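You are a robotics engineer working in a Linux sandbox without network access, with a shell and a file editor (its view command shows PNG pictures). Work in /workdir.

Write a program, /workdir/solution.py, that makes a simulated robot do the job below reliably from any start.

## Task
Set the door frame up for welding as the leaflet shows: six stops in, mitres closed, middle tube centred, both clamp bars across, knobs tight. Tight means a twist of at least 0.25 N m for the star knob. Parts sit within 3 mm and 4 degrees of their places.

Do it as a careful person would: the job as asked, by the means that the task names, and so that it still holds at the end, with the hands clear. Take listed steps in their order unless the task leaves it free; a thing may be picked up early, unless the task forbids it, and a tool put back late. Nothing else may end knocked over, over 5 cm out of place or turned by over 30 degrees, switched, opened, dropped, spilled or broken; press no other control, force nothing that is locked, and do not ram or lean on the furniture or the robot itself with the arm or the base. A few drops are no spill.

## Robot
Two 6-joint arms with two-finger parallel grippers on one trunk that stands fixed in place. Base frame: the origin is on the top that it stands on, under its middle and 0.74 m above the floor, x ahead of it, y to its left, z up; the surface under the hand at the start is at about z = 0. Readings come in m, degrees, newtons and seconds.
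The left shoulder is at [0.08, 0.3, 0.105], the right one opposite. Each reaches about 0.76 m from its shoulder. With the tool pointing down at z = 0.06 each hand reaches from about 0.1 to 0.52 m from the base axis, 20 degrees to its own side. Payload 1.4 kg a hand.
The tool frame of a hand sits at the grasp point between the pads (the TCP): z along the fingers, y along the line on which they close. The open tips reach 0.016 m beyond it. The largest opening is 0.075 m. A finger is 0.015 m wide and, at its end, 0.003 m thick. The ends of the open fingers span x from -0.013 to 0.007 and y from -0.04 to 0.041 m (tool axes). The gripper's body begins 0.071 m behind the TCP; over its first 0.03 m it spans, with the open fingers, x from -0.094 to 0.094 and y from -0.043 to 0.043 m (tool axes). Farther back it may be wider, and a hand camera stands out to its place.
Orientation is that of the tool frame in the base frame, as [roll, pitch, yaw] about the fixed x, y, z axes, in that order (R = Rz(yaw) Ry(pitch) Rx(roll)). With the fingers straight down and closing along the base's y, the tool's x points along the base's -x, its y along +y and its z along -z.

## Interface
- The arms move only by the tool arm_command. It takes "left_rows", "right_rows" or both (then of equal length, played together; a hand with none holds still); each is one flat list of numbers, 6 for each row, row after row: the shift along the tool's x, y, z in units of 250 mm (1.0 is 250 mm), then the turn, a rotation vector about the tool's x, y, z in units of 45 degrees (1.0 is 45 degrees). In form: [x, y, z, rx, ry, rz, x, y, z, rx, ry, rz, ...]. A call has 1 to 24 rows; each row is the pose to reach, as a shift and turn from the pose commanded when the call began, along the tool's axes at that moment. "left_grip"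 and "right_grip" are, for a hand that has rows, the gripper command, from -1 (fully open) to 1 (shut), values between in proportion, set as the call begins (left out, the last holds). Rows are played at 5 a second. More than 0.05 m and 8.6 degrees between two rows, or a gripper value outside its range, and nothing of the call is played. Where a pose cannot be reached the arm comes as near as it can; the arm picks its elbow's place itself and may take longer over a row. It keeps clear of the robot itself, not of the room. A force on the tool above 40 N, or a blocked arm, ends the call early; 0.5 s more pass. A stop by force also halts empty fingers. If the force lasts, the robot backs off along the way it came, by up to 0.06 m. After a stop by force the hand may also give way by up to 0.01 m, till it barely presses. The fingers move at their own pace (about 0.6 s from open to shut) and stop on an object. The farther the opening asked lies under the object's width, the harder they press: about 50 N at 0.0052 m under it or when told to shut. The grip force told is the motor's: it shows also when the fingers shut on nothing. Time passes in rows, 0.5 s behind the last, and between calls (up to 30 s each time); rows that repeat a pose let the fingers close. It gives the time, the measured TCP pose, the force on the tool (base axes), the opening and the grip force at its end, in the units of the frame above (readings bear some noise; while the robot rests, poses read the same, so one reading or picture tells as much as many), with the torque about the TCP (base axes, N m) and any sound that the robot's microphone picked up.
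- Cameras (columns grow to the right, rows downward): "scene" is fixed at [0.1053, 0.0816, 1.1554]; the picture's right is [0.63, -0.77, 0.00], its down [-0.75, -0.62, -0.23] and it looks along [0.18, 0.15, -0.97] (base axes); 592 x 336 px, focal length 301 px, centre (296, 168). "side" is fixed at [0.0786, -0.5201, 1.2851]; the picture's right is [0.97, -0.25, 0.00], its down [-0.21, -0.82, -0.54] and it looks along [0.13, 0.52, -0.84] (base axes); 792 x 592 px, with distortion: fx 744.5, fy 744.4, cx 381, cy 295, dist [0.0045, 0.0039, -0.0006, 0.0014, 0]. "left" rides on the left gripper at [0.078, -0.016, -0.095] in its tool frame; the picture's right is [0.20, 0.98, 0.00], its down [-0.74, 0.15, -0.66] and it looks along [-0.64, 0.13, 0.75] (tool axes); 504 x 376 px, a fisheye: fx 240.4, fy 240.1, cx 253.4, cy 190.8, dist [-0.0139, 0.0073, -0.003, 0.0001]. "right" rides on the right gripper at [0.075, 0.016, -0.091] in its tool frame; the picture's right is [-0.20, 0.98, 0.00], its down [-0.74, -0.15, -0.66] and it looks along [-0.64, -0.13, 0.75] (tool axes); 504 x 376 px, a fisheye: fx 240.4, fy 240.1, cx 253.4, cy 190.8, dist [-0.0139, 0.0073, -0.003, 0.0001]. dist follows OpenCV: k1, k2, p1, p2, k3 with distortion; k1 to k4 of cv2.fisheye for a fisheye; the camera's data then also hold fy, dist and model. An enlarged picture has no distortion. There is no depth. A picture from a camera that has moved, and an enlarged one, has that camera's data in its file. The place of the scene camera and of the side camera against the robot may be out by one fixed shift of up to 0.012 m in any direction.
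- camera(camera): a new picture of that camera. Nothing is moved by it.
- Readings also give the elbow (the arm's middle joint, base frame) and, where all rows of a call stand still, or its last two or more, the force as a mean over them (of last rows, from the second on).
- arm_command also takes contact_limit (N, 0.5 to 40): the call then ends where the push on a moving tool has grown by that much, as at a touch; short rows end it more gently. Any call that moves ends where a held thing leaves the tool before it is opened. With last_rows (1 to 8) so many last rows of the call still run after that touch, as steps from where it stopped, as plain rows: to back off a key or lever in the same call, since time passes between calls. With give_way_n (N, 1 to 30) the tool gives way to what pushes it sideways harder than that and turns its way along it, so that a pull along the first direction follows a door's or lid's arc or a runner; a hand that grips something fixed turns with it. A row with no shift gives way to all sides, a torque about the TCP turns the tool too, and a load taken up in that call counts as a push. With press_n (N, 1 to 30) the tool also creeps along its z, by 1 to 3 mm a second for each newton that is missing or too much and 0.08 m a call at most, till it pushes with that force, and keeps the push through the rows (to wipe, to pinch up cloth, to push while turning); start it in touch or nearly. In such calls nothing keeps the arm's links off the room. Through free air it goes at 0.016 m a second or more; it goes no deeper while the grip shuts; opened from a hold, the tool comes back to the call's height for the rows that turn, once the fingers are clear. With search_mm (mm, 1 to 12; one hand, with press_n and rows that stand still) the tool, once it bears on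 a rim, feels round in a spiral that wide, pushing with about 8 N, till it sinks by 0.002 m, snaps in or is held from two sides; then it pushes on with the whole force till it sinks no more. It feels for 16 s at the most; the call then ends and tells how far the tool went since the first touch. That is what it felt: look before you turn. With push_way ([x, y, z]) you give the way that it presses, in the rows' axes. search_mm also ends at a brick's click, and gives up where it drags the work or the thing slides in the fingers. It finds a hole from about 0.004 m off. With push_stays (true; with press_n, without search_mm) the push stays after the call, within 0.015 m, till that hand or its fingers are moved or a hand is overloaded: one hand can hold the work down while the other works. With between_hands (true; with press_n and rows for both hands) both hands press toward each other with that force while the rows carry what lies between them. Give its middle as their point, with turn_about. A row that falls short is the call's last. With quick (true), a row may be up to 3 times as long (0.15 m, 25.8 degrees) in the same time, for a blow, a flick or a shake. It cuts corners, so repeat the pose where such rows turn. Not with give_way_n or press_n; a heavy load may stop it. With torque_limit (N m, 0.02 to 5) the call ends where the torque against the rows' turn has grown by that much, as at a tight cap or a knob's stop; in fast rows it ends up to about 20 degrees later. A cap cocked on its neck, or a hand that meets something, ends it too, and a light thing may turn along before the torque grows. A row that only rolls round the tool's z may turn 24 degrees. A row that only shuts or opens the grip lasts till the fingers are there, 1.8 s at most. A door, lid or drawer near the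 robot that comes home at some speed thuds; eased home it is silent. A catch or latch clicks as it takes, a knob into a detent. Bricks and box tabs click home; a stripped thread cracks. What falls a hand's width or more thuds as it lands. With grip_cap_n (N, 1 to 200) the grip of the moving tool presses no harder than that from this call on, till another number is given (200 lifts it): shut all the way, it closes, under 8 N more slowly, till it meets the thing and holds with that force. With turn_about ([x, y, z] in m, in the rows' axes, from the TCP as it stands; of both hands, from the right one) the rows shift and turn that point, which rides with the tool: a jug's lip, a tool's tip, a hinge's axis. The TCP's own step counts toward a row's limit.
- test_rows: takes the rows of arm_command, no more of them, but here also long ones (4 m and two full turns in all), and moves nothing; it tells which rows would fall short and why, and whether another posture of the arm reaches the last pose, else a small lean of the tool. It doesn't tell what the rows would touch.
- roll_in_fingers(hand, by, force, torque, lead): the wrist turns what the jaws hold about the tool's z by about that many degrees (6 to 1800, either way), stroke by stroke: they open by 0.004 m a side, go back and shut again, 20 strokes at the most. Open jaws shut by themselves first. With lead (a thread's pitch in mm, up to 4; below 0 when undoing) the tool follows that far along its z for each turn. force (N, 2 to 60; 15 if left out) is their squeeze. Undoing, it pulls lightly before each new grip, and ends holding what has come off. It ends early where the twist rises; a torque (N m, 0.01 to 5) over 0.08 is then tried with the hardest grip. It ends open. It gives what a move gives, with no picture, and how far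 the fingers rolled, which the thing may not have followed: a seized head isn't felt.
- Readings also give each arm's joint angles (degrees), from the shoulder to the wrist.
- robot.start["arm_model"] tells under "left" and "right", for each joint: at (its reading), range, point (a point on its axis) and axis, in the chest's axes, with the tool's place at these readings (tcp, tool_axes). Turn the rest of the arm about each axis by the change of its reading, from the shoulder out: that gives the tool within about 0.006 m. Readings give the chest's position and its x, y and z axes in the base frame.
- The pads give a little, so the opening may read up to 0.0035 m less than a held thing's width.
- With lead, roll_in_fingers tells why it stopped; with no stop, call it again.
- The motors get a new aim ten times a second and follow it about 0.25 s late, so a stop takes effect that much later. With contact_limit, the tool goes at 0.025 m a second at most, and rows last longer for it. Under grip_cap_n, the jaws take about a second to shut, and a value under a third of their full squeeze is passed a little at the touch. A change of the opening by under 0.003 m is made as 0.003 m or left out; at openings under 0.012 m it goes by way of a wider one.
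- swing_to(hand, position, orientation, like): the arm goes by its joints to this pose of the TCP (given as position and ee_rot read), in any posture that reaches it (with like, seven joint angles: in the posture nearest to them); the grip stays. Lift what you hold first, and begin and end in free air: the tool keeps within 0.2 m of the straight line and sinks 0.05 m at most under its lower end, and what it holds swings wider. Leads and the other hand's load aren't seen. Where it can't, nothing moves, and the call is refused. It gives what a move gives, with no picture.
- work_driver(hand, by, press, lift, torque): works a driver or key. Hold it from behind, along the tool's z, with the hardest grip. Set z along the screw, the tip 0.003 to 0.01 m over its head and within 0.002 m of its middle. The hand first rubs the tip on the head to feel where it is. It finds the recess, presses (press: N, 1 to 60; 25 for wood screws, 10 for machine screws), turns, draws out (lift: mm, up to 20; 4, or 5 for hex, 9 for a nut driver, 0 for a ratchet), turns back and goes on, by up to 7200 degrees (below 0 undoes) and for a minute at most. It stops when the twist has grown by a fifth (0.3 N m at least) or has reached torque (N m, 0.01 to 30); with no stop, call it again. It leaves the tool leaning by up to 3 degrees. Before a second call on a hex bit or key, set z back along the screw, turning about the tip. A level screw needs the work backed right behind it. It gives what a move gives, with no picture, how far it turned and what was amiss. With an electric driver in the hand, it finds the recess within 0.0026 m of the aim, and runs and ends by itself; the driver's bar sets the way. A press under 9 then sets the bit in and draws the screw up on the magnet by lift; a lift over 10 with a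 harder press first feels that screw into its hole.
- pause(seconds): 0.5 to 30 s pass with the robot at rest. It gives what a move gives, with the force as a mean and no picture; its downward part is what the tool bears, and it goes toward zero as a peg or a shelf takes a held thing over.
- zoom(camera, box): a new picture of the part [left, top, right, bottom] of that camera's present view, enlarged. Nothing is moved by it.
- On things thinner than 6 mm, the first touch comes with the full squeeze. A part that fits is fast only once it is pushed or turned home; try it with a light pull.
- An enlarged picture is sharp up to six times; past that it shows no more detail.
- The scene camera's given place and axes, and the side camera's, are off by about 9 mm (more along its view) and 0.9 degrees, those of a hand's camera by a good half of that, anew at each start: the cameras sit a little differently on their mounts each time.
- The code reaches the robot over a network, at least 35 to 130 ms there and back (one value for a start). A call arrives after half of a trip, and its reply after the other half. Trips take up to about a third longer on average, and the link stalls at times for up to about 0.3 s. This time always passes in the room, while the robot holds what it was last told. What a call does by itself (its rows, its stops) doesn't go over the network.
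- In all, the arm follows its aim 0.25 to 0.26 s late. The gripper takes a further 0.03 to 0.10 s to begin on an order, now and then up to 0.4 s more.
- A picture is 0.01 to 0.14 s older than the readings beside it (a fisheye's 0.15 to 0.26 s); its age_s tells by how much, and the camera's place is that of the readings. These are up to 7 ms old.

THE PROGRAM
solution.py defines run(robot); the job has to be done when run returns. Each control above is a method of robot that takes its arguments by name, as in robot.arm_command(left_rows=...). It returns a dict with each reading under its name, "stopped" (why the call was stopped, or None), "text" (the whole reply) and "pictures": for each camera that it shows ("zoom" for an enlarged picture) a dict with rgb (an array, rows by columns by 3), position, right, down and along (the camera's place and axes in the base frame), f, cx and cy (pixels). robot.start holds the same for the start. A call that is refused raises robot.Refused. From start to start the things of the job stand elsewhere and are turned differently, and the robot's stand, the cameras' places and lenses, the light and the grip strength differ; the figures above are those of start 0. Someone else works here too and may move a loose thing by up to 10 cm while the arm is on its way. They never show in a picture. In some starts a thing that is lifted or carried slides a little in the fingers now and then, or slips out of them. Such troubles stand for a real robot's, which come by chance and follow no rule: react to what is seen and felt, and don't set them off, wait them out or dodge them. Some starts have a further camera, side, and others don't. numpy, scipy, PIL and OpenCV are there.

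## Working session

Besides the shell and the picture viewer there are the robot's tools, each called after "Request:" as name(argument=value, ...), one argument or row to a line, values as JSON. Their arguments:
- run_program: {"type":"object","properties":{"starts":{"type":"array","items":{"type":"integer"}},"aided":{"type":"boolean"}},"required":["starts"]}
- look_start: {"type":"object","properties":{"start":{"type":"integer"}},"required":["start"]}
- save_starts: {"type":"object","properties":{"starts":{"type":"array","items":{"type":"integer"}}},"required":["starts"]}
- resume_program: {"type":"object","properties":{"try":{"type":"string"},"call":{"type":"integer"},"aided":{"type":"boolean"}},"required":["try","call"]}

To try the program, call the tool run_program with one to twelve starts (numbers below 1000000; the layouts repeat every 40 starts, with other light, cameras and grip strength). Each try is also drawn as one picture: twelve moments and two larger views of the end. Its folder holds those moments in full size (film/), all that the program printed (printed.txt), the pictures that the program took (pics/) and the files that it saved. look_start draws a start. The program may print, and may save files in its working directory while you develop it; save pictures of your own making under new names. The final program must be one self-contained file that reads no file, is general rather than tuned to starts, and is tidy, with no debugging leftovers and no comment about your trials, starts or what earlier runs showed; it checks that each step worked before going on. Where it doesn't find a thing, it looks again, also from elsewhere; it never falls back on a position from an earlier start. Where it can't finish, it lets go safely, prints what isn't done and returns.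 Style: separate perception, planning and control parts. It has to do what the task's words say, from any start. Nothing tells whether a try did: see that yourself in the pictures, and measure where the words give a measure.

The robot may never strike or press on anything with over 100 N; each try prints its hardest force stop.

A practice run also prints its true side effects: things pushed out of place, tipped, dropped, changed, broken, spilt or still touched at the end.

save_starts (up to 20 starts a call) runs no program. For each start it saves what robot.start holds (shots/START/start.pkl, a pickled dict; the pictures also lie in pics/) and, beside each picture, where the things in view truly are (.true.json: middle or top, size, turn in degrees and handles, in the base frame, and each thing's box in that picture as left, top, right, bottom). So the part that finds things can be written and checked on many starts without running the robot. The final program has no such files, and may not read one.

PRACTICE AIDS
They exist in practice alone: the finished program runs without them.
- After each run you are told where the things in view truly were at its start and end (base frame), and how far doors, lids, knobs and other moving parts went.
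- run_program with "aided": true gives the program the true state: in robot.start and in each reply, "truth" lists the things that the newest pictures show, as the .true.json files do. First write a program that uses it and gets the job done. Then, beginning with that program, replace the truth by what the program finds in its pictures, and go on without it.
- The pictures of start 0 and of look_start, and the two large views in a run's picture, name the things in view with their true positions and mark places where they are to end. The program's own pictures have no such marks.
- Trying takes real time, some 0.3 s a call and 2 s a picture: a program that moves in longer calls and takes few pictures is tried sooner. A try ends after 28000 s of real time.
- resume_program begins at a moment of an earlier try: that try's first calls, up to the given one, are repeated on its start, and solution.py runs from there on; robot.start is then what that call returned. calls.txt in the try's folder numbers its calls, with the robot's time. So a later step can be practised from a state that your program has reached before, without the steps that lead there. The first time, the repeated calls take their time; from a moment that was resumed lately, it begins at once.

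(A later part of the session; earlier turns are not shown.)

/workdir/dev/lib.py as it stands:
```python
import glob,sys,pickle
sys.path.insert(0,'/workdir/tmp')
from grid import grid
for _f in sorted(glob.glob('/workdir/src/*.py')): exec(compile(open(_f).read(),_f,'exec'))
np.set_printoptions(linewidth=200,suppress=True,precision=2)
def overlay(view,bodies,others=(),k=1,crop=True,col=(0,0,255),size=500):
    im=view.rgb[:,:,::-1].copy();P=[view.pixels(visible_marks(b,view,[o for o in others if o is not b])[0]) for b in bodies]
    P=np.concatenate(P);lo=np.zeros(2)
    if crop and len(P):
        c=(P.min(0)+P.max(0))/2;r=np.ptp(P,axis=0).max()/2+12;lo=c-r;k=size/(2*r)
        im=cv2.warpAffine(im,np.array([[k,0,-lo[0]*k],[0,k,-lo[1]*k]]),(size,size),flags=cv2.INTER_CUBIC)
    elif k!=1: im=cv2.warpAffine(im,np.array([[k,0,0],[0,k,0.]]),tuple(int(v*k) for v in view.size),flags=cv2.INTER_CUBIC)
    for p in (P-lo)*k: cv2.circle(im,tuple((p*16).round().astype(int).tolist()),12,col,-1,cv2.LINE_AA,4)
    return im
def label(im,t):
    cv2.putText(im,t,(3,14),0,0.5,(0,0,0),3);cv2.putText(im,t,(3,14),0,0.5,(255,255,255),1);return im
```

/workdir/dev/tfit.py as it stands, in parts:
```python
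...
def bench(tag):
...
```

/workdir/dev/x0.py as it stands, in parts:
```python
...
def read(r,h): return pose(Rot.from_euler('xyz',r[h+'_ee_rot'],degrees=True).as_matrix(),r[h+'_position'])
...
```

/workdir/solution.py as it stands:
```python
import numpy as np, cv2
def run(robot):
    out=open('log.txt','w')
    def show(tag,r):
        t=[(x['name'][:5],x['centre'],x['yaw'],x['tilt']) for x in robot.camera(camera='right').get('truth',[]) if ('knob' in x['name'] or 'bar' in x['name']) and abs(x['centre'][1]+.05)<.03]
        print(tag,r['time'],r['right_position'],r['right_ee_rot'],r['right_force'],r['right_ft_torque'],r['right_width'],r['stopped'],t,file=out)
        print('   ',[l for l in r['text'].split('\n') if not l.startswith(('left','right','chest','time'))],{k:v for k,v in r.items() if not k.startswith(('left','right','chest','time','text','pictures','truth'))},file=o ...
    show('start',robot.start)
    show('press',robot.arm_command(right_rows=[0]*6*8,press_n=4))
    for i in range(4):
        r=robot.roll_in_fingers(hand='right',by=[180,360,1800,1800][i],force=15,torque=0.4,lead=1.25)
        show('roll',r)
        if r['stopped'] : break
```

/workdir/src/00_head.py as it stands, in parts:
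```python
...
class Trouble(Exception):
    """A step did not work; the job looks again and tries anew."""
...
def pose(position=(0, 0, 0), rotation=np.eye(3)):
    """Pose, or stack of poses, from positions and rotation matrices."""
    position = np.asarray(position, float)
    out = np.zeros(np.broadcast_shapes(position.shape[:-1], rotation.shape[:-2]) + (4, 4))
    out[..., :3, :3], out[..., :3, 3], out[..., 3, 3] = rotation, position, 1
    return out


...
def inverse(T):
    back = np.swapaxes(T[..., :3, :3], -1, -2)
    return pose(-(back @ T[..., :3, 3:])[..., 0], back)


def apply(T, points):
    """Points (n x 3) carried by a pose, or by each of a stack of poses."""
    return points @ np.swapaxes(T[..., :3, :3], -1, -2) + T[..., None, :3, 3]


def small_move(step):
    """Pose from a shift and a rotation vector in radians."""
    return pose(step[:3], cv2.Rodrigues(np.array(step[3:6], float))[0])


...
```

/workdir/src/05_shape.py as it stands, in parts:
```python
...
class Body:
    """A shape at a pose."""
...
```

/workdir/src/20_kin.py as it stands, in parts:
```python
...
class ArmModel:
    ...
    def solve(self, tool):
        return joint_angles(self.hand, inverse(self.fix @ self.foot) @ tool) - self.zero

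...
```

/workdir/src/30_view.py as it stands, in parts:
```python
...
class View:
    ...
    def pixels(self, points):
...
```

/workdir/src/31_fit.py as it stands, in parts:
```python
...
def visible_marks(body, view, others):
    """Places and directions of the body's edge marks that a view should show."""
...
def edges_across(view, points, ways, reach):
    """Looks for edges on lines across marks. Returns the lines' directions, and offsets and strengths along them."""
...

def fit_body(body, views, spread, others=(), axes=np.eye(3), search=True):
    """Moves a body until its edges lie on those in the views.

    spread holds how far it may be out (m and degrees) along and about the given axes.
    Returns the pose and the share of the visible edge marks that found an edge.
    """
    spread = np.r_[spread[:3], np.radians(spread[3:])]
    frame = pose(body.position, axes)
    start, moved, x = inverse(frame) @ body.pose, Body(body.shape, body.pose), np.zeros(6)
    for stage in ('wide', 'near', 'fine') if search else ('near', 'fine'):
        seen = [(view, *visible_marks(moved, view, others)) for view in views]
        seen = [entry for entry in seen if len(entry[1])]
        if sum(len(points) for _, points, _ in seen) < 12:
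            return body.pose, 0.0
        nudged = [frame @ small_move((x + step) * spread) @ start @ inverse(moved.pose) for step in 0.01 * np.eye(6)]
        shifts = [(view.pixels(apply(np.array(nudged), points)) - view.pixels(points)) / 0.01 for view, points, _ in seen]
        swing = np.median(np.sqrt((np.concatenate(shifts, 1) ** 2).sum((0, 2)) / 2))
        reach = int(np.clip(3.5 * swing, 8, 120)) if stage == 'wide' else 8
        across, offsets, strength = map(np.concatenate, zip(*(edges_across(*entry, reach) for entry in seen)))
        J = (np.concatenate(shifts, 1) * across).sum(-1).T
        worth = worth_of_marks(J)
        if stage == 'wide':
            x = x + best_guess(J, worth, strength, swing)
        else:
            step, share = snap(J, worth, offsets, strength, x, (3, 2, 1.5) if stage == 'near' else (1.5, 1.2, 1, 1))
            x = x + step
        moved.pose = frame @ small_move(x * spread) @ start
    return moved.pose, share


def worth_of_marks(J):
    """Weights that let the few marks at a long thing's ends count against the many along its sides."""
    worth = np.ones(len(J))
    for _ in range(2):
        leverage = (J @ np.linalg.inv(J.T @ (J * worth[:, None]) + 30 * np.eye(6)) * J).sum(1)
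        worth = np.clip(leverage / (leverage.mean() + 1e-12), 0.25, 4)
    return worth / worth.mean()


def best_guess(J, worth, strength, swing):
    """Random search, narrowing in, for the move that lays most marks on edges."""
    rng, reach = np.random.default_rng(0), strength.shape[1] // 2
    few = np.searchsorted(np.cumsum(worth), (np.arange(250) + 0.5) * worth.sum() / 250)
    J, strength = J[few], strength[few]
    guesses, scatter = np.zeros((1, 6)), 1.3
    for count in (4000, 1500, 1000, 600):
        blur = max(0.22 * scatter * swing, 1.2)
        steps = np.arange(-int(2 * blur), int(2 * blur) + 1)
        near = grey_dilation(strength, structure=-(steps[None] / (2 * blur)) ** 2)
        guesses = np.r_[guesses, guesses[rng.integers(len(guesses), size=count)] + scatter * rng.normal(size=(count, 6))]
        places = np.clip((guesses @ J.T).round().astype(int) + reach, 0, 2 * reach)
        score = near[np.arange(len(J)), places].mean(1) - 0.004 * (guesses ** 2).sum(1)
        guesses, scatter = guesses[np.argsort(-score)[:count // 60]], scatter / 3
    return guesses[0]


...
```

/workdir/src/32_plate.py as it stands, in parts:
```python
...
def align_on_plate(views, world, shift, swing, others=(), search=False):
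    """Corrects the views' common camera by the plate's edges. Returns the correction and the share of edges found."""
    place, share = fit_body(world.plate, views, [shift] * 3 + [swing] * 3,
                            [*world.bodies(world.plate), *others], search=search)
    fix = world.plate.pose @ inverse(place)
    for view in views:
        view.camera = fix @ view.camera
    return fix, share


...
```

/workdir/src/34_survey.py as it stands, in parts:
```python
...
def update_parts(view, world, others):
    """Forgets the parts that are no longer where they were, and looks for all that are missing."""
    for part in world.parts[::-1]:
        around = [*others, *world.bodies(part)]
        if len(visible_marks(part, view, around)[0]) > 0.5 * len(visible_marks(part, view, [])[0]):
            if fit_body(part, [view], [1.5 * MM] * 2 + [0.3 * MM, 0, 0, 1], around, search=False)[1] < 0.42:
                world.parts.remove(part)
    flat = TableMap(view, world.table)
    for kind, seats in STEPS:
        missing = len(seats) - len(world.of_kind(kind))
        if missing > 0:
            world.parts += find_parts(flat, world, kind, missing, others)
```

```bash
cd /workdir && python3 - <<'E'
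s=open('src/31_fit.py').read()
old=s[s.index("def fit_body("):s.index("def worth_of_marks")]
new='''def fit_body(body, views, spread, others=(), axes=np.eye(3), searches=1):
    """Moves a body until its edges lie on those in the views.

    spread holds how far it may be out (m and degrees) along and about the given axes. Without
    searches it only snaps to edges near by. Returns the pose and the share of marks that found an edge.
    """
    spread = np.r_[spread[:3], np.radians(spread[3:])]
    frame = pose(body.position, axes)
    start = inverse(frame) @ body.pose

    def placed(x):
        return frame @ small_move(x * spread) @ start

    def measure(x, wide=False):
        """Edges on lines across the marks, and how the marks shift along these lines with the unknowns."""
        moved = Body(body.shape, placed(x))
        seen = [(view, *visible_marks(moved, view, others)) for view in views]
        seen = [entry for entry in seen if len(entry[1])]
        if sum(len(points) for _, points, _ in seen) < 12:
            raise Trouble('too little shows')
        nudged = np.array([placed(x + step) for step in 0.01 * np.eye(6)]) @ inverse(moved.pose)
        shifts = np.concatenate([view.pixels(apply(nudged, points)) - view.pixels(points) for view, points, _ in seen], 1) / 0.01
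        swing = np.median(np.sqrt((shifts ** 2).sum((0, 2)) / 2))
        reach = int(np.clip(3.5 * swing, 8, 120)) if wide else 8
        across, offsets, strength = map(np.concatenate, zip(*(edges_across(*entry, reach) for entry in seen)))
        J = (shifts * across).sum(-1).T
        return J, worth_of_marks(J), offsets, strength, swing

    def refined(x):
        for blurs in ((3, 2, 1.5), (1.5, 1.2, 1, 1)):
            x, share = snap(x, blurs, *measure(x)[:4])
        return x, share

    try:
        guesses = [np.zeros(6)]
        if searches:
            guesses = best_guesses(searches, *measure(guesses[0], wide=True))
        x, share = max(map(refined, guesses), key=lambda fit: fit[1] - 0.004 * fit[0] @ fit[0])
    except Trouble:
        return body.pose, 0.0
    return placed(x), share


'''
s=s.replace(old,new)
old=s[s.index("def best_guess("):]
new='''def best_guesses(searches, J, worth, offsets, strength, swing):
    """Random searches, narrowing in, for unlike moves that lay many marks on edges."""
    rng, reach = np.random.default_rng(0), offsets.shape[1] // 2
    few = np.searchsorted(np.cumsum(worth), (np.arange(250) + 0.5) * worth.sum() / 250)
    J, strength, found = J[few], strength[few], []
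    scatters = (1.3, 0.45, 0.15, 0.05)
    nearness = []
    for scatter in scatters:
        blur = max(0.22 * scatter * swing, 1.2)
        steps = np.arange(-int(2 * blur), int(2 * blur) + 1)
        nearness.append(grey_dilation(strength ** POWER, structure=-(steps[None] / (2 * blur)) ** 2))
    for _ in range(searches):
        guesses = np.zeros((1, 6))
        for count, scatter, near in zip((4000, 1500, 1000, 600), scatters, nearness):
            guesses = np.r_[guesses, guesses[rng.integers(len(guesses), size=count)] + scatter * rng.normal(size=(count, 6))]
            places = np.clip((guesses @ J.T).round().astype(int) + reach, 0, 2 * reach)
            score = near[np.arange(len(J)), places].mean(1) - 0.004 * (guesses ** 2).sum(1)
            for earlier in found:
                score -= 0.3 * (abs((guesses - earlier) @ J.T).mean(1) < 2)
            guesses = guesses[np.argsort(-score)[:count // 60]]
        found.append(guesses[0])
    return found


POWER = 1


def snap(x, blurs, J, worth, offsets, strength):
    """Pulls each mark to the edges near it, by least squares. Returns the unknowns and the share of marks on an edge."""
    step = np.zeros(6)
    for blur in np.repeat(blurs, 3):
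        pull = strength * np.exp(-0.5 * ((offsets - (J @ step)[:, None]) / blur) ** 2)
        total = pull.sum(1)
        weight = worth * total / (total + 0.3) / (blur ** 2 * 4)
        aim = (pull * offsets).sum(1) / (total + 1e-9)
        step = np.linalg.solve(J.T @ (J * weight[:, None]) + np.eye(6), J.T @ (weight * aim) - x)
    return x + step, (worth * (strength * (abs(offsets - (J @ step)[:, None]) < 1.5)).max(1)).mean()


'''
s=s.replace(old,new)
open('src/31_fit.py','w').write(s)
for f in('src/32_plate.py','src/34_survey.py','src/60_job.py'):
    s=open(f).read().replace("search=False)[1]","searches=0)[1]").replace("search=False","searches=0").replace("search=True","searches=1").replace("search=search","searches=searches");open(f,'w').write(s)
E
cat > tmp/t.py <<'E'
__name__='x';exec(open('/workdir/dev/tfit.py').read())
f0=fit_body
for POWER in(1,2,3):
  for n in(1,4):
    fit_body=functools.partial(f0,searches=n);bench('p%d n%d'%(POWER,n))
E
python3 tmp/t.py
```

```text
p1 n1 ['round 0/52 0.11', 'long  6/64 0.21', 'short 2/52 0.15', 'middl 1/28 0.13', 'clamp 2/64 0.07', 'star  6/56 0.26'] 8s
    [(19, 2.0, -0.0), (19, 2.7, -0.01), (40, 6.2, -0.17), (49, 4.9, -0.06), (59, 11.2, -0.21), (61, 3.0, -0.08), (48, 5.0, -0.08), (48, 3.5, -0.05), (41, 5.0, -0.2), (53, 4.6, -0.15), (53, 3.7, -0.17), (16, 2.7, -0.01), (52, 5.6, -0.37), (52, 1.9, 0.0), (71, 3.3, -0.14), (74, 2.7, -0.06), (74, 2.6, -0.04)]
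p1 n4 ['round 0/52 0.11', 'long  5/64 0.20', 'short 2/52 0.14', 'middl 0/28 0.13', 'clamp 4/64 0.07', 'star  3/56 0.19'] 39s
    [(9, 3.2, -0.01), (9, 3.1, -0.0), (9, 5.1, -0.01), (19, 1.5, 0.01), (19, 2.8, -0.01), (48, 7.2, -0.01), (48, 3.5, -0.05), (65, 4.0, 0.02), (65, 4.0, 0.01), (65, 3.9, 0.01), (65, 3.9, 0.02), (16, 2.7, -0.01), (52, 1.9, 0.0), (74, 2.7, -0.06)]
p2 n1 ['round 0/52 0.11', 'long  6/64 0.21', 'short 4/52 0.15', 'middl 1/28 0.13', 'clamp 3/64 0.07', 'star  3/56 0.21'] 9s
    [(9, 1.8, -0.02), (19, 2.0, 0.01), (19, 2.8, -0.01), (40, 6.6, -0.18), (49, 4.7, -0.07), (59, 11.5, -0.21), (8, 5.7, -0.25), (48, 7.2, -0.0), (48, 3.3, -0.04), (48, 1.6, -0.03), (41, 5.0, -0.2), (12, 3.9, -0.06), (53, 3.0, -0.16), (53, 3.6, -0.17), (52, 6.7, -0.35), (52, 1.9, -0.0), (74, 2.3, -0.08)]
p2 n4 ['round 0/52 0.12', 'long  6/64 0.21', 'short 3/52 0.15', 'middl 0/28 0.13', 'clamp 4/64 0.07', 'star  3/56 0.20'] 29s
    [(9, 3.1, -0.01), (9, 2.6, -0.0), (9, 4.1, -0.01), (19, 2.1, 0.02), (19, 2.8, -0.01), (40, 6.8, -0.16), (48, 7.2, -0.0), (48, 3.3, -0.04), (48, 1.6, -0.03), (65, 4.0, 0.02), (65, 4.0, 0.01), (65, 3.9, 0.01), (65, 3.9, 0.01), (16, 1.6, -0.03), (52, 1.9, -0.0), (74, 2.7, -0.05)]
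p3 n1 ['round 0/52 0.11', 'long  8/64 0.22', 'short 3/52 0.16', 'middl 1/28 0.13', 'clamp 6/64 0.07', 'star  5/56 0.26'] 8s
    [(2, 7.1, -0.05), (9, 1.8, -0.07), (19, 2.1, 0.0), (19, 2.7, -0.02), (40, 6.6, -0.18), (49, 3.8, -0.06), (59, 6.8, -0.14), (61, 4.1, -0.07), (48, 7.2, -0.01), (48, 3.4, -0.03), (48, 1.6, -0.03), (41, 4.9, -0.2), (12, 3.9, -0.06), (12, 3.8, -0.06), (30, 3.2, -0.11), (53, 4.7, -0.16), (53, 3.1, -0.17), (53, 3.7, -0.17), (52, 4.2, -0.36), (52, 1.9, 0.0), (71, 3.1, -0.16), (74, 2.7, -0.05), (74, 2.5, -0.03)]
p3 n4 ['round 0/52 0.11', 'long  5/64 0.22', 'short 4/52 0.17', 'middl 0/28 0.12', 'clamp 4/64 0.07', 'star  4/56 0.22'] 28s
    [(9, 3.1, -0.01), (9, 3.1, -0.01), (19, 2.1, 0.01), (19, 15.2, 0.08), (19, 2.8, -0.01), (8, 6.7, -0.02), (48, 7.2, -0.01), (48, 3.4, -0.03), (48, 1.6, -0.03), (65, 4.0, 0.02), (65, 4.0, 0.01), (65, 3.9, 0.01), (65, 3.9, 0.02), (16, 2.7, -0.01), (52, 2.0, 0.01), (56, 2.7, -0.0), (74, 2.7, -0.05)]
```

```bash
cd /workdir && ls -la . src dev && cat b.sh && wc -l src/*.py
```

```text
.:
total 52
drwxr-xr-x 10 agent agent 4096 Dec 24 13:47 .
drwxr-xr-x 22 root  root  4096 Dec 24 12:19 ..
drwxr-xr-x  2 agent agent 4096 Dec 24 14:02 __pycache__
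-rwxr-xr-x  1 agent agent  113 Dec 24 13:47 b.sh
drwxr-xr-x  2 agent agent 4096 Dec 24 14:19 dev
drwxr-xr-x  2 agent agent 4096 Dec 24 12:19 pics
drwxr-xr-x 25 agent agent 4096 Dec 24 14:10 runs
drwxr-xr-x 42 agent agent 4096 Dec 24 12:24 shots
-rw-r--r--  1 agent agent  938 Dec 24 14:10 solution.py
drwxr-xr-x  2 agent agent 4096 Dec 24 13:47 src
drwxr-xr-x  3 agent agent 4096 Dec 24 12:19 start0
drwxr-xr-x  2 agent agent 4096 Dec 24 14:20 tmp

dev:
total 132
drwxr-xr-x  2 agent agent 4096 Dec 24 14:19 .
drwxr-xr-x 10 agent agent 4096 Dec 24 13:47 ..
-rw-r--r--  1 agent agent 1153 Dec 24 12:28 cam0.py
-rw-r--r--  1 agent agent 4547 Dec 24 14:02 debug.py
-rw-r--r--  1 agent agent 2791 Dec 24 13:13 dims.py
-rw-r--r--  1 agent agent 1451 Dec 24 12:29 e1.py
-rw-r--r--  1 agent agent 1523 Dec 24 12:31 e2.py
-rw-r--r--  1 agent agent 1215 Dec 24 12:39 e3.py
-rw-r--r--  1 agent agent  571 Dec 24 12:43 e4.py
-rw-r--r--  1 agent agent 1429 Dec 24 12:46 e5.py
-rw-r--r--  1 agent agent 1249 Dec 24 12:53 e6.py
-rw-r--r--  1 agent agent 3882 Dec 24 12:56 e7.py
-rw-r--r--  1 agent agent 1766 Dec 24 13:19 e8.py
-rw-r--r--  1 agent agent 2636 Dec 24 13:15 kin.py
-rw-r--r--  1 agent agent 1985 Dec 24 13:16 kin2.py
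-rw-r--r--  1 agent agent  604 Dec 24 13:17 kin3.py
-rw-r--r--  1 agent agent 1769 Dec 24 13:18 kin4.py
-rw-r--r--  1 agent agent 2068 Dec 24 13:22 kin5.py
-rw-r--r--  1 agent agent 1475 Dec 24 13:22 kin6.py
-rw-r--r--  1 agent agent 1041 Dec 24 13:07 lib.py
-rw-r--r--  1 agent agent 7788 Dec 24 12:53 old_control.py
-rw-r--r--  1 agent agent 1543 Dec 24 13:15 pl.py
-rw-r--r--  1 agent agent 1699 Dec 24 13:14 reg.py
-rw-r--r--  1 agent agent 1429 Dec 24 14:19 tdims.py
-rw-r--r--  1 agent agent 1934 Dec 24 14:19 tfit.py
-rw-r--r--  1 agent agent 2942 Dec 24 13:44 tplan.py
-rw-r--r--  1 agent agent 1765 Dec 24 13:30 tsurvey.py
-rw-r--r--  1 agent agent 1889 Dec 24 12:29 x0.py
-rw-r--r--  1 agent agent 1248 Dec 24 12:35 x1.py
-rw-r--r--  1 agent agent 4221 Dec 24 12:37 x2.py

src:
total 112
drwxr-xr-x  2 agent agent  4096 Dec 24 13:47 .
drwxr-xr-x 10 agent agent  4096 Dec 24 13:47 ..
-rw-r--r--  1 agent agent  3057 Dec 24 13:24 00_head.py
-rw-r--r--  1 agent agent  5059 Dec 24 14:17 05_shape.py
-rw-r--r--  1 agent agent  6660 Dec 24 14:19 10_things.py
-rw-r--r--  1 agent agent  6037 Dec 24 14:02 20_kin.py
-rw-r--r--  1 agent agent  2268 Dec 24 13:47 25_world.py
-rw-r--r--  1 agent agent  4614 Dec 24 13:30 30_view.py
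-rw-r--r--  1 agent agent  5967 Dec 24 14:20 31_fit.py
-rw-r--r--  1 agent agent  5011 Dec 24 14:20 32_plate.py
-rw-r--r--  1 agent agent  8528 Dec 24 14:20 34_survey.py
-rw-r--r--  1 agent agent 10429 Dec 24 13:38 40_plan.py
-rw-r--r--  1 agent agent  9263 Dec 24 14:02 50_control.py
-rw-r--r--  1 agent agent  8468 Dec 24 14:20 60_job.py
#!/bin/sh
cat src/*.py dev/debug.py "$@" > solution.py && python3 -m py_compile solution.py && wc -l solution.py
   97 src/00_head.py
  114 src/05_shape.py
  127 src/10_things.py
  129 src/20_kin.py
   57 src/25_world.py
  100 src/30_view.py
  120 src/31_fit.py
  102 src/32_plate.py
  153 src/34_survey.py
  207 src/40_plan.py
  184 src/50_control.py
  196 src/60_job.py
 1586 total
```

```bash
cd /workdir && cat src/00_head.py src/05_shape.py src/10_things.py
```

```text
"""Sets a door frame up on a welding plate: stops, frame tubes, middle tube, clamp bars, knobs.

Lengths are in metres, joint angles in degrees, poses are 4 x 4 matrices in the base frame.
The parts of this file: geometry, models of the things and of the robot, perception,
planning, control, and the job that puts them to use.
"""
import functools
import itertools

import cv2
import numpy as np
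from scipy.ndimage import gaussian_filter1d, grey_dilation
from scipy.spatial import ConvexHull
from scipy.spatial.transform import Rotation

MM = 0.001
X, Y, Z = np.eye(3)


class Trouble(Exception):
    """A step did not work; the job looks again and tries anew."""


# ======================================================================================
# Geometry
# ======================================================================================

def pose(position=(0, 0, 0), rotation=np.eye(3)):
    """Pose, or stack of poses, from positions and rotation matrices."""
    position = np.asarray(position, float)
    out = np.zeros(np.broadcast_shapes(position.shape[:-1], rotation.shape[:-2]) + (4, 4))
    out[..., :3, :3], out[..., :3, 3], out[..., 3, 3] = rotation, position, 1
    return out


def turn(axis, degrees):
    """Pose, or stack of poses, that turns about a unit axis through the origin."""
    angle = np.radians(np.asarray(degrees, float))[..., None, None]
    cross = np.cross(np.eye(3), axis)
    return pose(rotation=np.eye(3) + np.sin(angle) * cross + (1 - np.cos(angle)) * cross @ cross)


def inverse(T):
    back = np.swapaxes(T[..., :3, :3], -1, -2)
    return pose(-(back @ T[..., :3, 3:])[..., 0], back)


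def apply(T, points):
    """Points (n x 3) carried by a pose, or by each of a stack of poses."""
    return points @ np.swapaxes(T[..., :3, :3], -1, -2) + T[..., None, :3, 3]


def small_move(step):
    """Pose from a shift and a rotation vector in radians."""
    return pose(step[:3], cv2.Rodrigues(np.array(step[3:6], float))[0])


def as_step(T):
    """Shift and rotation vector of a pose, or of a stack of poses."""
    return np.concatenate([T[..., :3, 3], Rotation.from_matrix(T[..., :3, :3]).as_rotvec()], -1)


def raised(T, height):
    return pose(np.multiply.outer(height, Z)) @ T


def norm(vectors):
    return np.linalg.norm(vectors, axis=-1)


def unit(vectors):
    return vectors / (norm(vectors)[..., None] + 1e-12)


def heading(vector):
    return np.degrees(np.arctan2(vector[..., 1], vector[..., 0]))


def angle_between(a, b):
    return np.degrees(np.arccos(np.clip((unit(a) * unit(b)).sum(-1), -1, 1)))


def ring(radius, count=32):
    angle = np.arange(count) * 2 * np.pi / count
    return radius * np.stack([np.cos(angle), np.sin(angle)], 1)


def at_height(outline, z):
    outline = np.asarray(outline, float)
    return np.concatenate([outline, np.full(outline.shape[:-1] + (1,), z)], -1)


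def lattice(*ranges):
    """All combinations of the given values, one to a row."""
    return np.stack(np.meshgrid(*ranges, indexing='ij'), -1).reshape(-1, len(ranges)).astype(float)


def oblong(x_from, x_to, y_from, y_to):
    return np.array([[x_from, y_from], [x_to, y_from], [x_to, y_to], [x_from, y_to]], float)


class Solid:
    """The convex hull of some points."""

    def __init__(self, points):
        hull = ConvexHull(points.reshape(-1, 3))
        self.corners, self.triangles = hull.points[hull.vertices], hull.points[hull.simplices]
        self.low, self.high = hull.min_bound, hull.max_bound
        box = np.c_[np.r_[-np.eye(3), np.eye(3)], np.r_[self.low, -self.high]]
        self.planes = np.unique(np.r_[hull.equations, box].round(6), axis=0)

    def distance(self, points):
        """How far points lie outside, at least; negative inside."""
        return (points @ self.planes[:, :3].T + self.planes[:, 3]).max(-1)

    def hides(self, eye, points):
        """Whether the sight lines to the points cut through more than the skin."""
        ways = unit(eye - points)
        outside = points @ self.planes[:, :3].T + self.planes[:, 3]
        slope = ways @ self.planes[:, :3].T + 1e-9
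        enter = np.where(slope < 0, -outside / slope, 0).max(1)
        leave = np.where(slope > 0, -outside / slope, 1e3).min(1)
        return np.minimum(leave, norm(eye - points)) - np.maximum(enter, 0) > 2.5 * MM


def loft(*levels):
    """Outlines (anticlockwise; clockwise for a hole), each with its height, in millimetres."""
    return np.array([at_height(outline, z) for outline, z in levels]) * MM


def edge_marks(rings):
    """Marks along the edges of a loft: for each its place, its direction and the two faces' normals."""
    following = np.roll(rings, -1, 1)
    sides = unit(np.cross(following[:-1] - rings[1:], following[1:] - rings[:-1]))
    caps = unit(np.cross(rings, following).sum(1))[[0, -1]]
    caps *= np.sign(caps @ (rings[-1] - rings[0]).mean(0))[:, None] * [[-1], [1]]
    faces = np.concatenate([[0 * sides[0] + caps[0]], sides, [0 * sides[0] + caps[1]]])
    level_edges = np.stack([rings, following, faces[:-1], faces[1:]], 2)
    upright_edges = np.stack([rings[:-1], rings[1:], np.roll(sides, 1, 1), sides], 2)
    marks = []
    for start, end, one, other in np.concatenate([level_edges, upright_edges]).reshape(-1, 4, 3):
        count = max(int(1.6 * (norm(end - start) / (2 * MM)) ** 0.7), 1)
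        marks += [[start + (end - start) * (i + 0.5) / count, unit(end - start), one, other] for i in range(count)]
    return np.array(marks)


class Shape:
    """A rigid thing made of lofts, with holes that only show as edges."""

    def __init__(self, *lofts, holes=()):
        self.solids, self.lofts = [Solid(rings) for rings in lofts], [*lofts, *holes]
        self.corners = np.concatenate([solid.corners for solid in self.solids])
        self.reach = norm(self.corners).max()

    def marks(self):
        return np.concatenate([edge_marks(rings) for rings in self.lofts])

    def skin(self):
        """Points all over the surface, about 6 mm apart."""
        points = [self.corners]
        for triangle in np.concatenate([solid.triangles for solid in self.solids]):
            count = int(norm(triangle - np.roll(triangle, 1, 0)).max() / (4 * MM)) + 1
            shares = lattice(range(count + 1), range(count + 1)) / count
            shares = shares[shares.sum(1) <= 1]
            points.append(triangle[0] + shares @ (triangle[1:] - triangle[0]))
        points = np.concatenate(points)
        return np.r_[self.corners, points[np.unique((points / (6 * MM)).round(), axis=0, return_index=True)[1]]]

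    def edges_seen_from(self, eye):
        """The marks on outlines and on sharp creases that face an eye."""
        facing = (self.marks[:, 2:] * unit(eye - self.marks[:, :1])).sum(-1)
        outline = facing.prod(1) < 0
        crease = (facing > 0.15).all(1) & (angle_between(self.marks[:, 2], self.marks[:, 3]) > 35)
        return self.marks[outline | crease, :2]


class Body:
    """A shape at a pose."""

    def __init__(self, shape, at):
        self.shape, self.pose = shape, at

    @property
    def position(self):
        return self.pose[:3, 3]

    @property
    def corners(self):
        return apply(self.pose, self.shape.corners)

    def may_hide(self, eye, other):
        line = other.position - eye
        closest = eye + line * np.clip((self.position - eye) @ line / (line @ line), 0, 1)
        return norm(closest - self.position) < self.shape.reach + other.shape.reach

    def hides(self, eye, points):
        local = apply(inverse(self.pose), np.r_[[eye], points])
        return np.any([solid.hides(local[0], local[1:]) for solid in self.shape.solids], 0)

    def distance(self, points, limit):
        """How far points lie outside, up to a limit."""
        local = apply(inverse(self.pose), points)
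        out = np.full(len(points), limit)
        for solid in self.shape.solids:
            near = ((local > solid.low - limit) & (local < solid.high + limit)).all(1)
            out[near] = np.minimum(out[near], solid.distance(local[near]))
        return out


# ======================================================================================
# Models of the things
# ======================================================================================

def block(x_from, x_to, y_from, y_to, z_from, z_to):
    outline = oblong(x_from, x_to, y_from, y_to)
    return loft((outline, z_from), (outline, z_to))


def lathe(*profile, at=(0, 0), count=32):
    """A round loft from radii, each with its height."""
    return loft(*((ring(radius, count) + at, z) for radius, z in profile))


def bore(*profile, at=(0, 0)):
    return lathe(*profile, at=at, count=16)[:, ::-1]


def tube(length, mitre, rounding=2, wall=1):
    """A square tube with rounded corners along x; its long side faces +y."""
    def ends(section):
        half = length / 2 - mitre * (10 - section[:, 0]) / 20
        return np.array([np.c_[-half, section], np.c_[half, section]]) * MM

    arcs = np.roll(ring(rounding, 8), 4, 0)
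    inner = 10 - rounding
    outside = [corner + arcs[(2 * i + j) % 8] for i, corner in enumerate(oblong(-inner, inner, -inner, inner)) for j in range(3)]
    return Shape(ends(np.array(outside)), holes=[ends(oblong(wall - 10, 10 - wall, wall - 10, 10 - wall)[::-1])])


def star_knob():
    star = ring(1, 48) * (17.8 + 2.2 * np.cos(np.arange(48) * np.pi / 4))[:, None]
    return Shape(lathe((9, -14.5), (9, 1.5)), loft((star, 1.5), (star, 13.2), (0.93 * star, 14.5)))


# The plate's frame lies in the middle of its top: x from row 1 to row 4, y from column F to A.
PLATE_TOP = 0.024
HOLE_NAMES = [column + row for column in 'ABCDEF' for row in '1234']
HOLES = at_height(lattice(2.5 - np.arange(6), np.arange(4) - 1.5)[:, ::-1] * 0.05, 0)
STUDS, STUD_TOP = np.array([[0, 0.05, 0], [0, -0.05, 0]]), 0.0445
PLATE = Shape(block(-105, 105, -155, 155, -17, 0), block(-100, 100, -169, 169, -24, -17),
              holes=[bore((8.1, -17), (8.1, -1), (9.1, 0), at=hole[:2] / MM) for hole in HOLES])
STUD = Shape(lathe((3.8, 0), (3.8, 43.5), (3, STUD_TOP / MM), count=16))
RACK_TOP = 0.023
RACK_HOLES = at_height(lattice([-0.024, 0.024], [-0.045, 0, 0.045]), 0)
RACK = Shape(block(-42, 42, -64, 64, -19, 0), block(-42, 42, -76, 76, -23, -19),
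             holes=[bore((8.5, -15), (8.5, 0), at=hole[:2] / MM) for hole in RACK_HOLES])
# The leaflet's frame lies in the middle of its board's lower edge, x pointing under the board.
LEAFLET = Shape(loft((oblong(0, 140, -210, 210), 0), (oblong(132, 140, -210, 210), 265)),
                loft((oblong(100, 193, -150, 150), 0), (oblong(100, 140, -150, 150), 230)))
WALL = Shape(block(0, 20, -1000, 1000, 0, 125))

STOP_SHAPE = Shape(lathe((6.5, -20.5), (8, -19), (8, -5.5)), lathe((12, -5.5), (12, 18), (9.5, 20.5)))
BAR_SHAPE = Shape(block(-60, 60, -12, 12, -6, 6), holes=[bore((5.75, -6), (4.75, -5), (4.75, 5), (5.75, 6))])


TOOL_DOWN = turn(Y, 180)


def spins(count):
    return turn(Z, np.arange(count) * 360 / count)


def resting(shape, tilt):
    """The pose of a shape that rests on the level 0 with a given tilt."""
    return raised(tilt, -apply(tilt, shape.corners)[:, 2].min())


class Kind:
    """What is known of one kind of loose part. Its frame lies in its middle, z up as it is used.

    patch   length and width of its coloured patch seen from above
    rests   the ways it can lie, each with the turns to try when it is looked for; the usual way first
    twins   turns that leave its look the same
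    grasps  poses of the tool in its frame, with the jaws' width and the cost of each
    entry   from where it goes into its seat: a shift along its y, and a height
    stroke  how far the tool has to be able to turn it in its seat
    """
    PAD = 8 * MM    # from the TCP on to the middle of the pads' ends

    def __init__(self, name, shape, colour, patch, rests, twins, sides, leans, backs, entry,
                 alongs=(0,), height=0, stroke=0):
        self.name, self.shape, self.colour, self.patch = name, shape, colour, np.array(patch) * MM
        self.rests = [(resting(shape, tilt), np.array(turns)) for tilt, turns in rests]
        self.twins, self.entry, self.stroke = spins(twins), np.r_[0, entry] * MM, stroke
        side, lean, back, along = lattice(range(len(sides)), leans, backs, alongs).T
        yaw, width = np.array(sides, float)[side.astype(int)].T
        self.grasps = (pose(np.c_[along, 0 * along, height + 0 * along] * MM) @ turn(Z, yaw) @ TOOL_DOWN
                       @ turn(Y, lean) @ pose(-np.outer(self.PAD + back * MM, Z)))
        self.widths = width * MM
        self.costs = (along / 30) ** 2 + 0.1 * (back - min(backs)) + 0.1 * (width - width.min())


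UPRIGHT, ALL_ROUND = np.eye(4), range(0, 360, 30)
BOTH_WAYS, LEANS = ((0, 20), (180, 20)), (-30, -20, -10, 0, 10, 20, 30, 38, 45)
MITRED_RESTS = ((UPRIGHT, (0, 180)), (turn(X, -90), (0,)), (turn(X, 90), (0,)))
STOP = Kind('stop', STOP_SHAPE, 'brass', (24, 24),
            ((UPRIGHT, (0,)), (turn(Y, 90), ALL_ROUND), (turn(Y, 180), (0,))),
            24, ((0, 24),), range(-180, 180, 5), (0, 3), (0, 17), height=6.5)
LONG_TUBE = Kind('long tube', tube(224, 20), 'steel', (204, 20), MITRED_RESTS,
                 1, BOTH_WAYS, LEANS, (1, 5), (-3, 28), (-40, -20, 0, 20, 40))
SHORT_TUBE = Kind('short tube', tube(124, 20), 'steel', (104, 20), MITRED_RESTS,
                  1, BOTH_WAYS, LEANS, (1, 5), (1, 27), (-24, -12, 0, 12, 24))
MIDDLE_TUBE = Kind('middle tube', tube(84, 0), 'steel', (84, 20), ((UPRIGHT, (0,)),),
                   2, BOTH_WAYS[:1], LEANS, (1, 5), (0, 22), (-20, -10, 0, 10, 20))
BAR = Kind('clamp bar', BAR_SHAPE, 'red', (120, 24), ((UPRIGHT, (0,)), (turn(X, 90), (0,))),
           2, ((0, 24),), LEANS, (4.5, 7.5), (0, 27), (-45, -30, -15, 0, 15, 30, 45))
KNOB = Kind('star knob', star_knob(), 'dark', (34, 34),
            ((UPRIGHT, (0, 20, 40)), (turn(Y, 61) @ turn(Z, 30), ALL_ROUND), (turn(Y, 180), (0, 20, 40))),
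            6, ((0, 36), (30, 40)), range(-180, 180, 10), (0, 3), (0, 15), height=8, stroke=120)


def seat(x, y, z, yaw=0):
    return pose(np.array([x, y, z]) * MM) @ turn(Z, yaw)


# The leaflet's steps in their order: each kind with its seats in the plate's frame.
STEPS = (
    (STOP, {name: pose(HOLES[HOLE_NAMES.index(name)] + 5.5 * MM * Z) for name in ('B1', 'E1', 'F2', 'A3', 'B4', 'E4')}),
    (LONG_TUBE, {'row 4': seat(52.8, 0, 10, -90), 'row 1': seat(-52.8, 0, 10, 90)}),
    (SHORT_TUBE, {'column A': seat(0, 102, 10), 'column F': seat(0, -102, 10, 180)}),
    (MIDDLE_TUBE, {'the middle': seat(0, 0, 10)}),
    (BAR, {'the left stud': seat(0, 50, 26), 'the right stud': seat(0, -50, 26)}),
    (KNOB, {'the left stud': seat(0, 50, 46.5), 'the right stud': seat(0, -50, 46.5)}),
)
```

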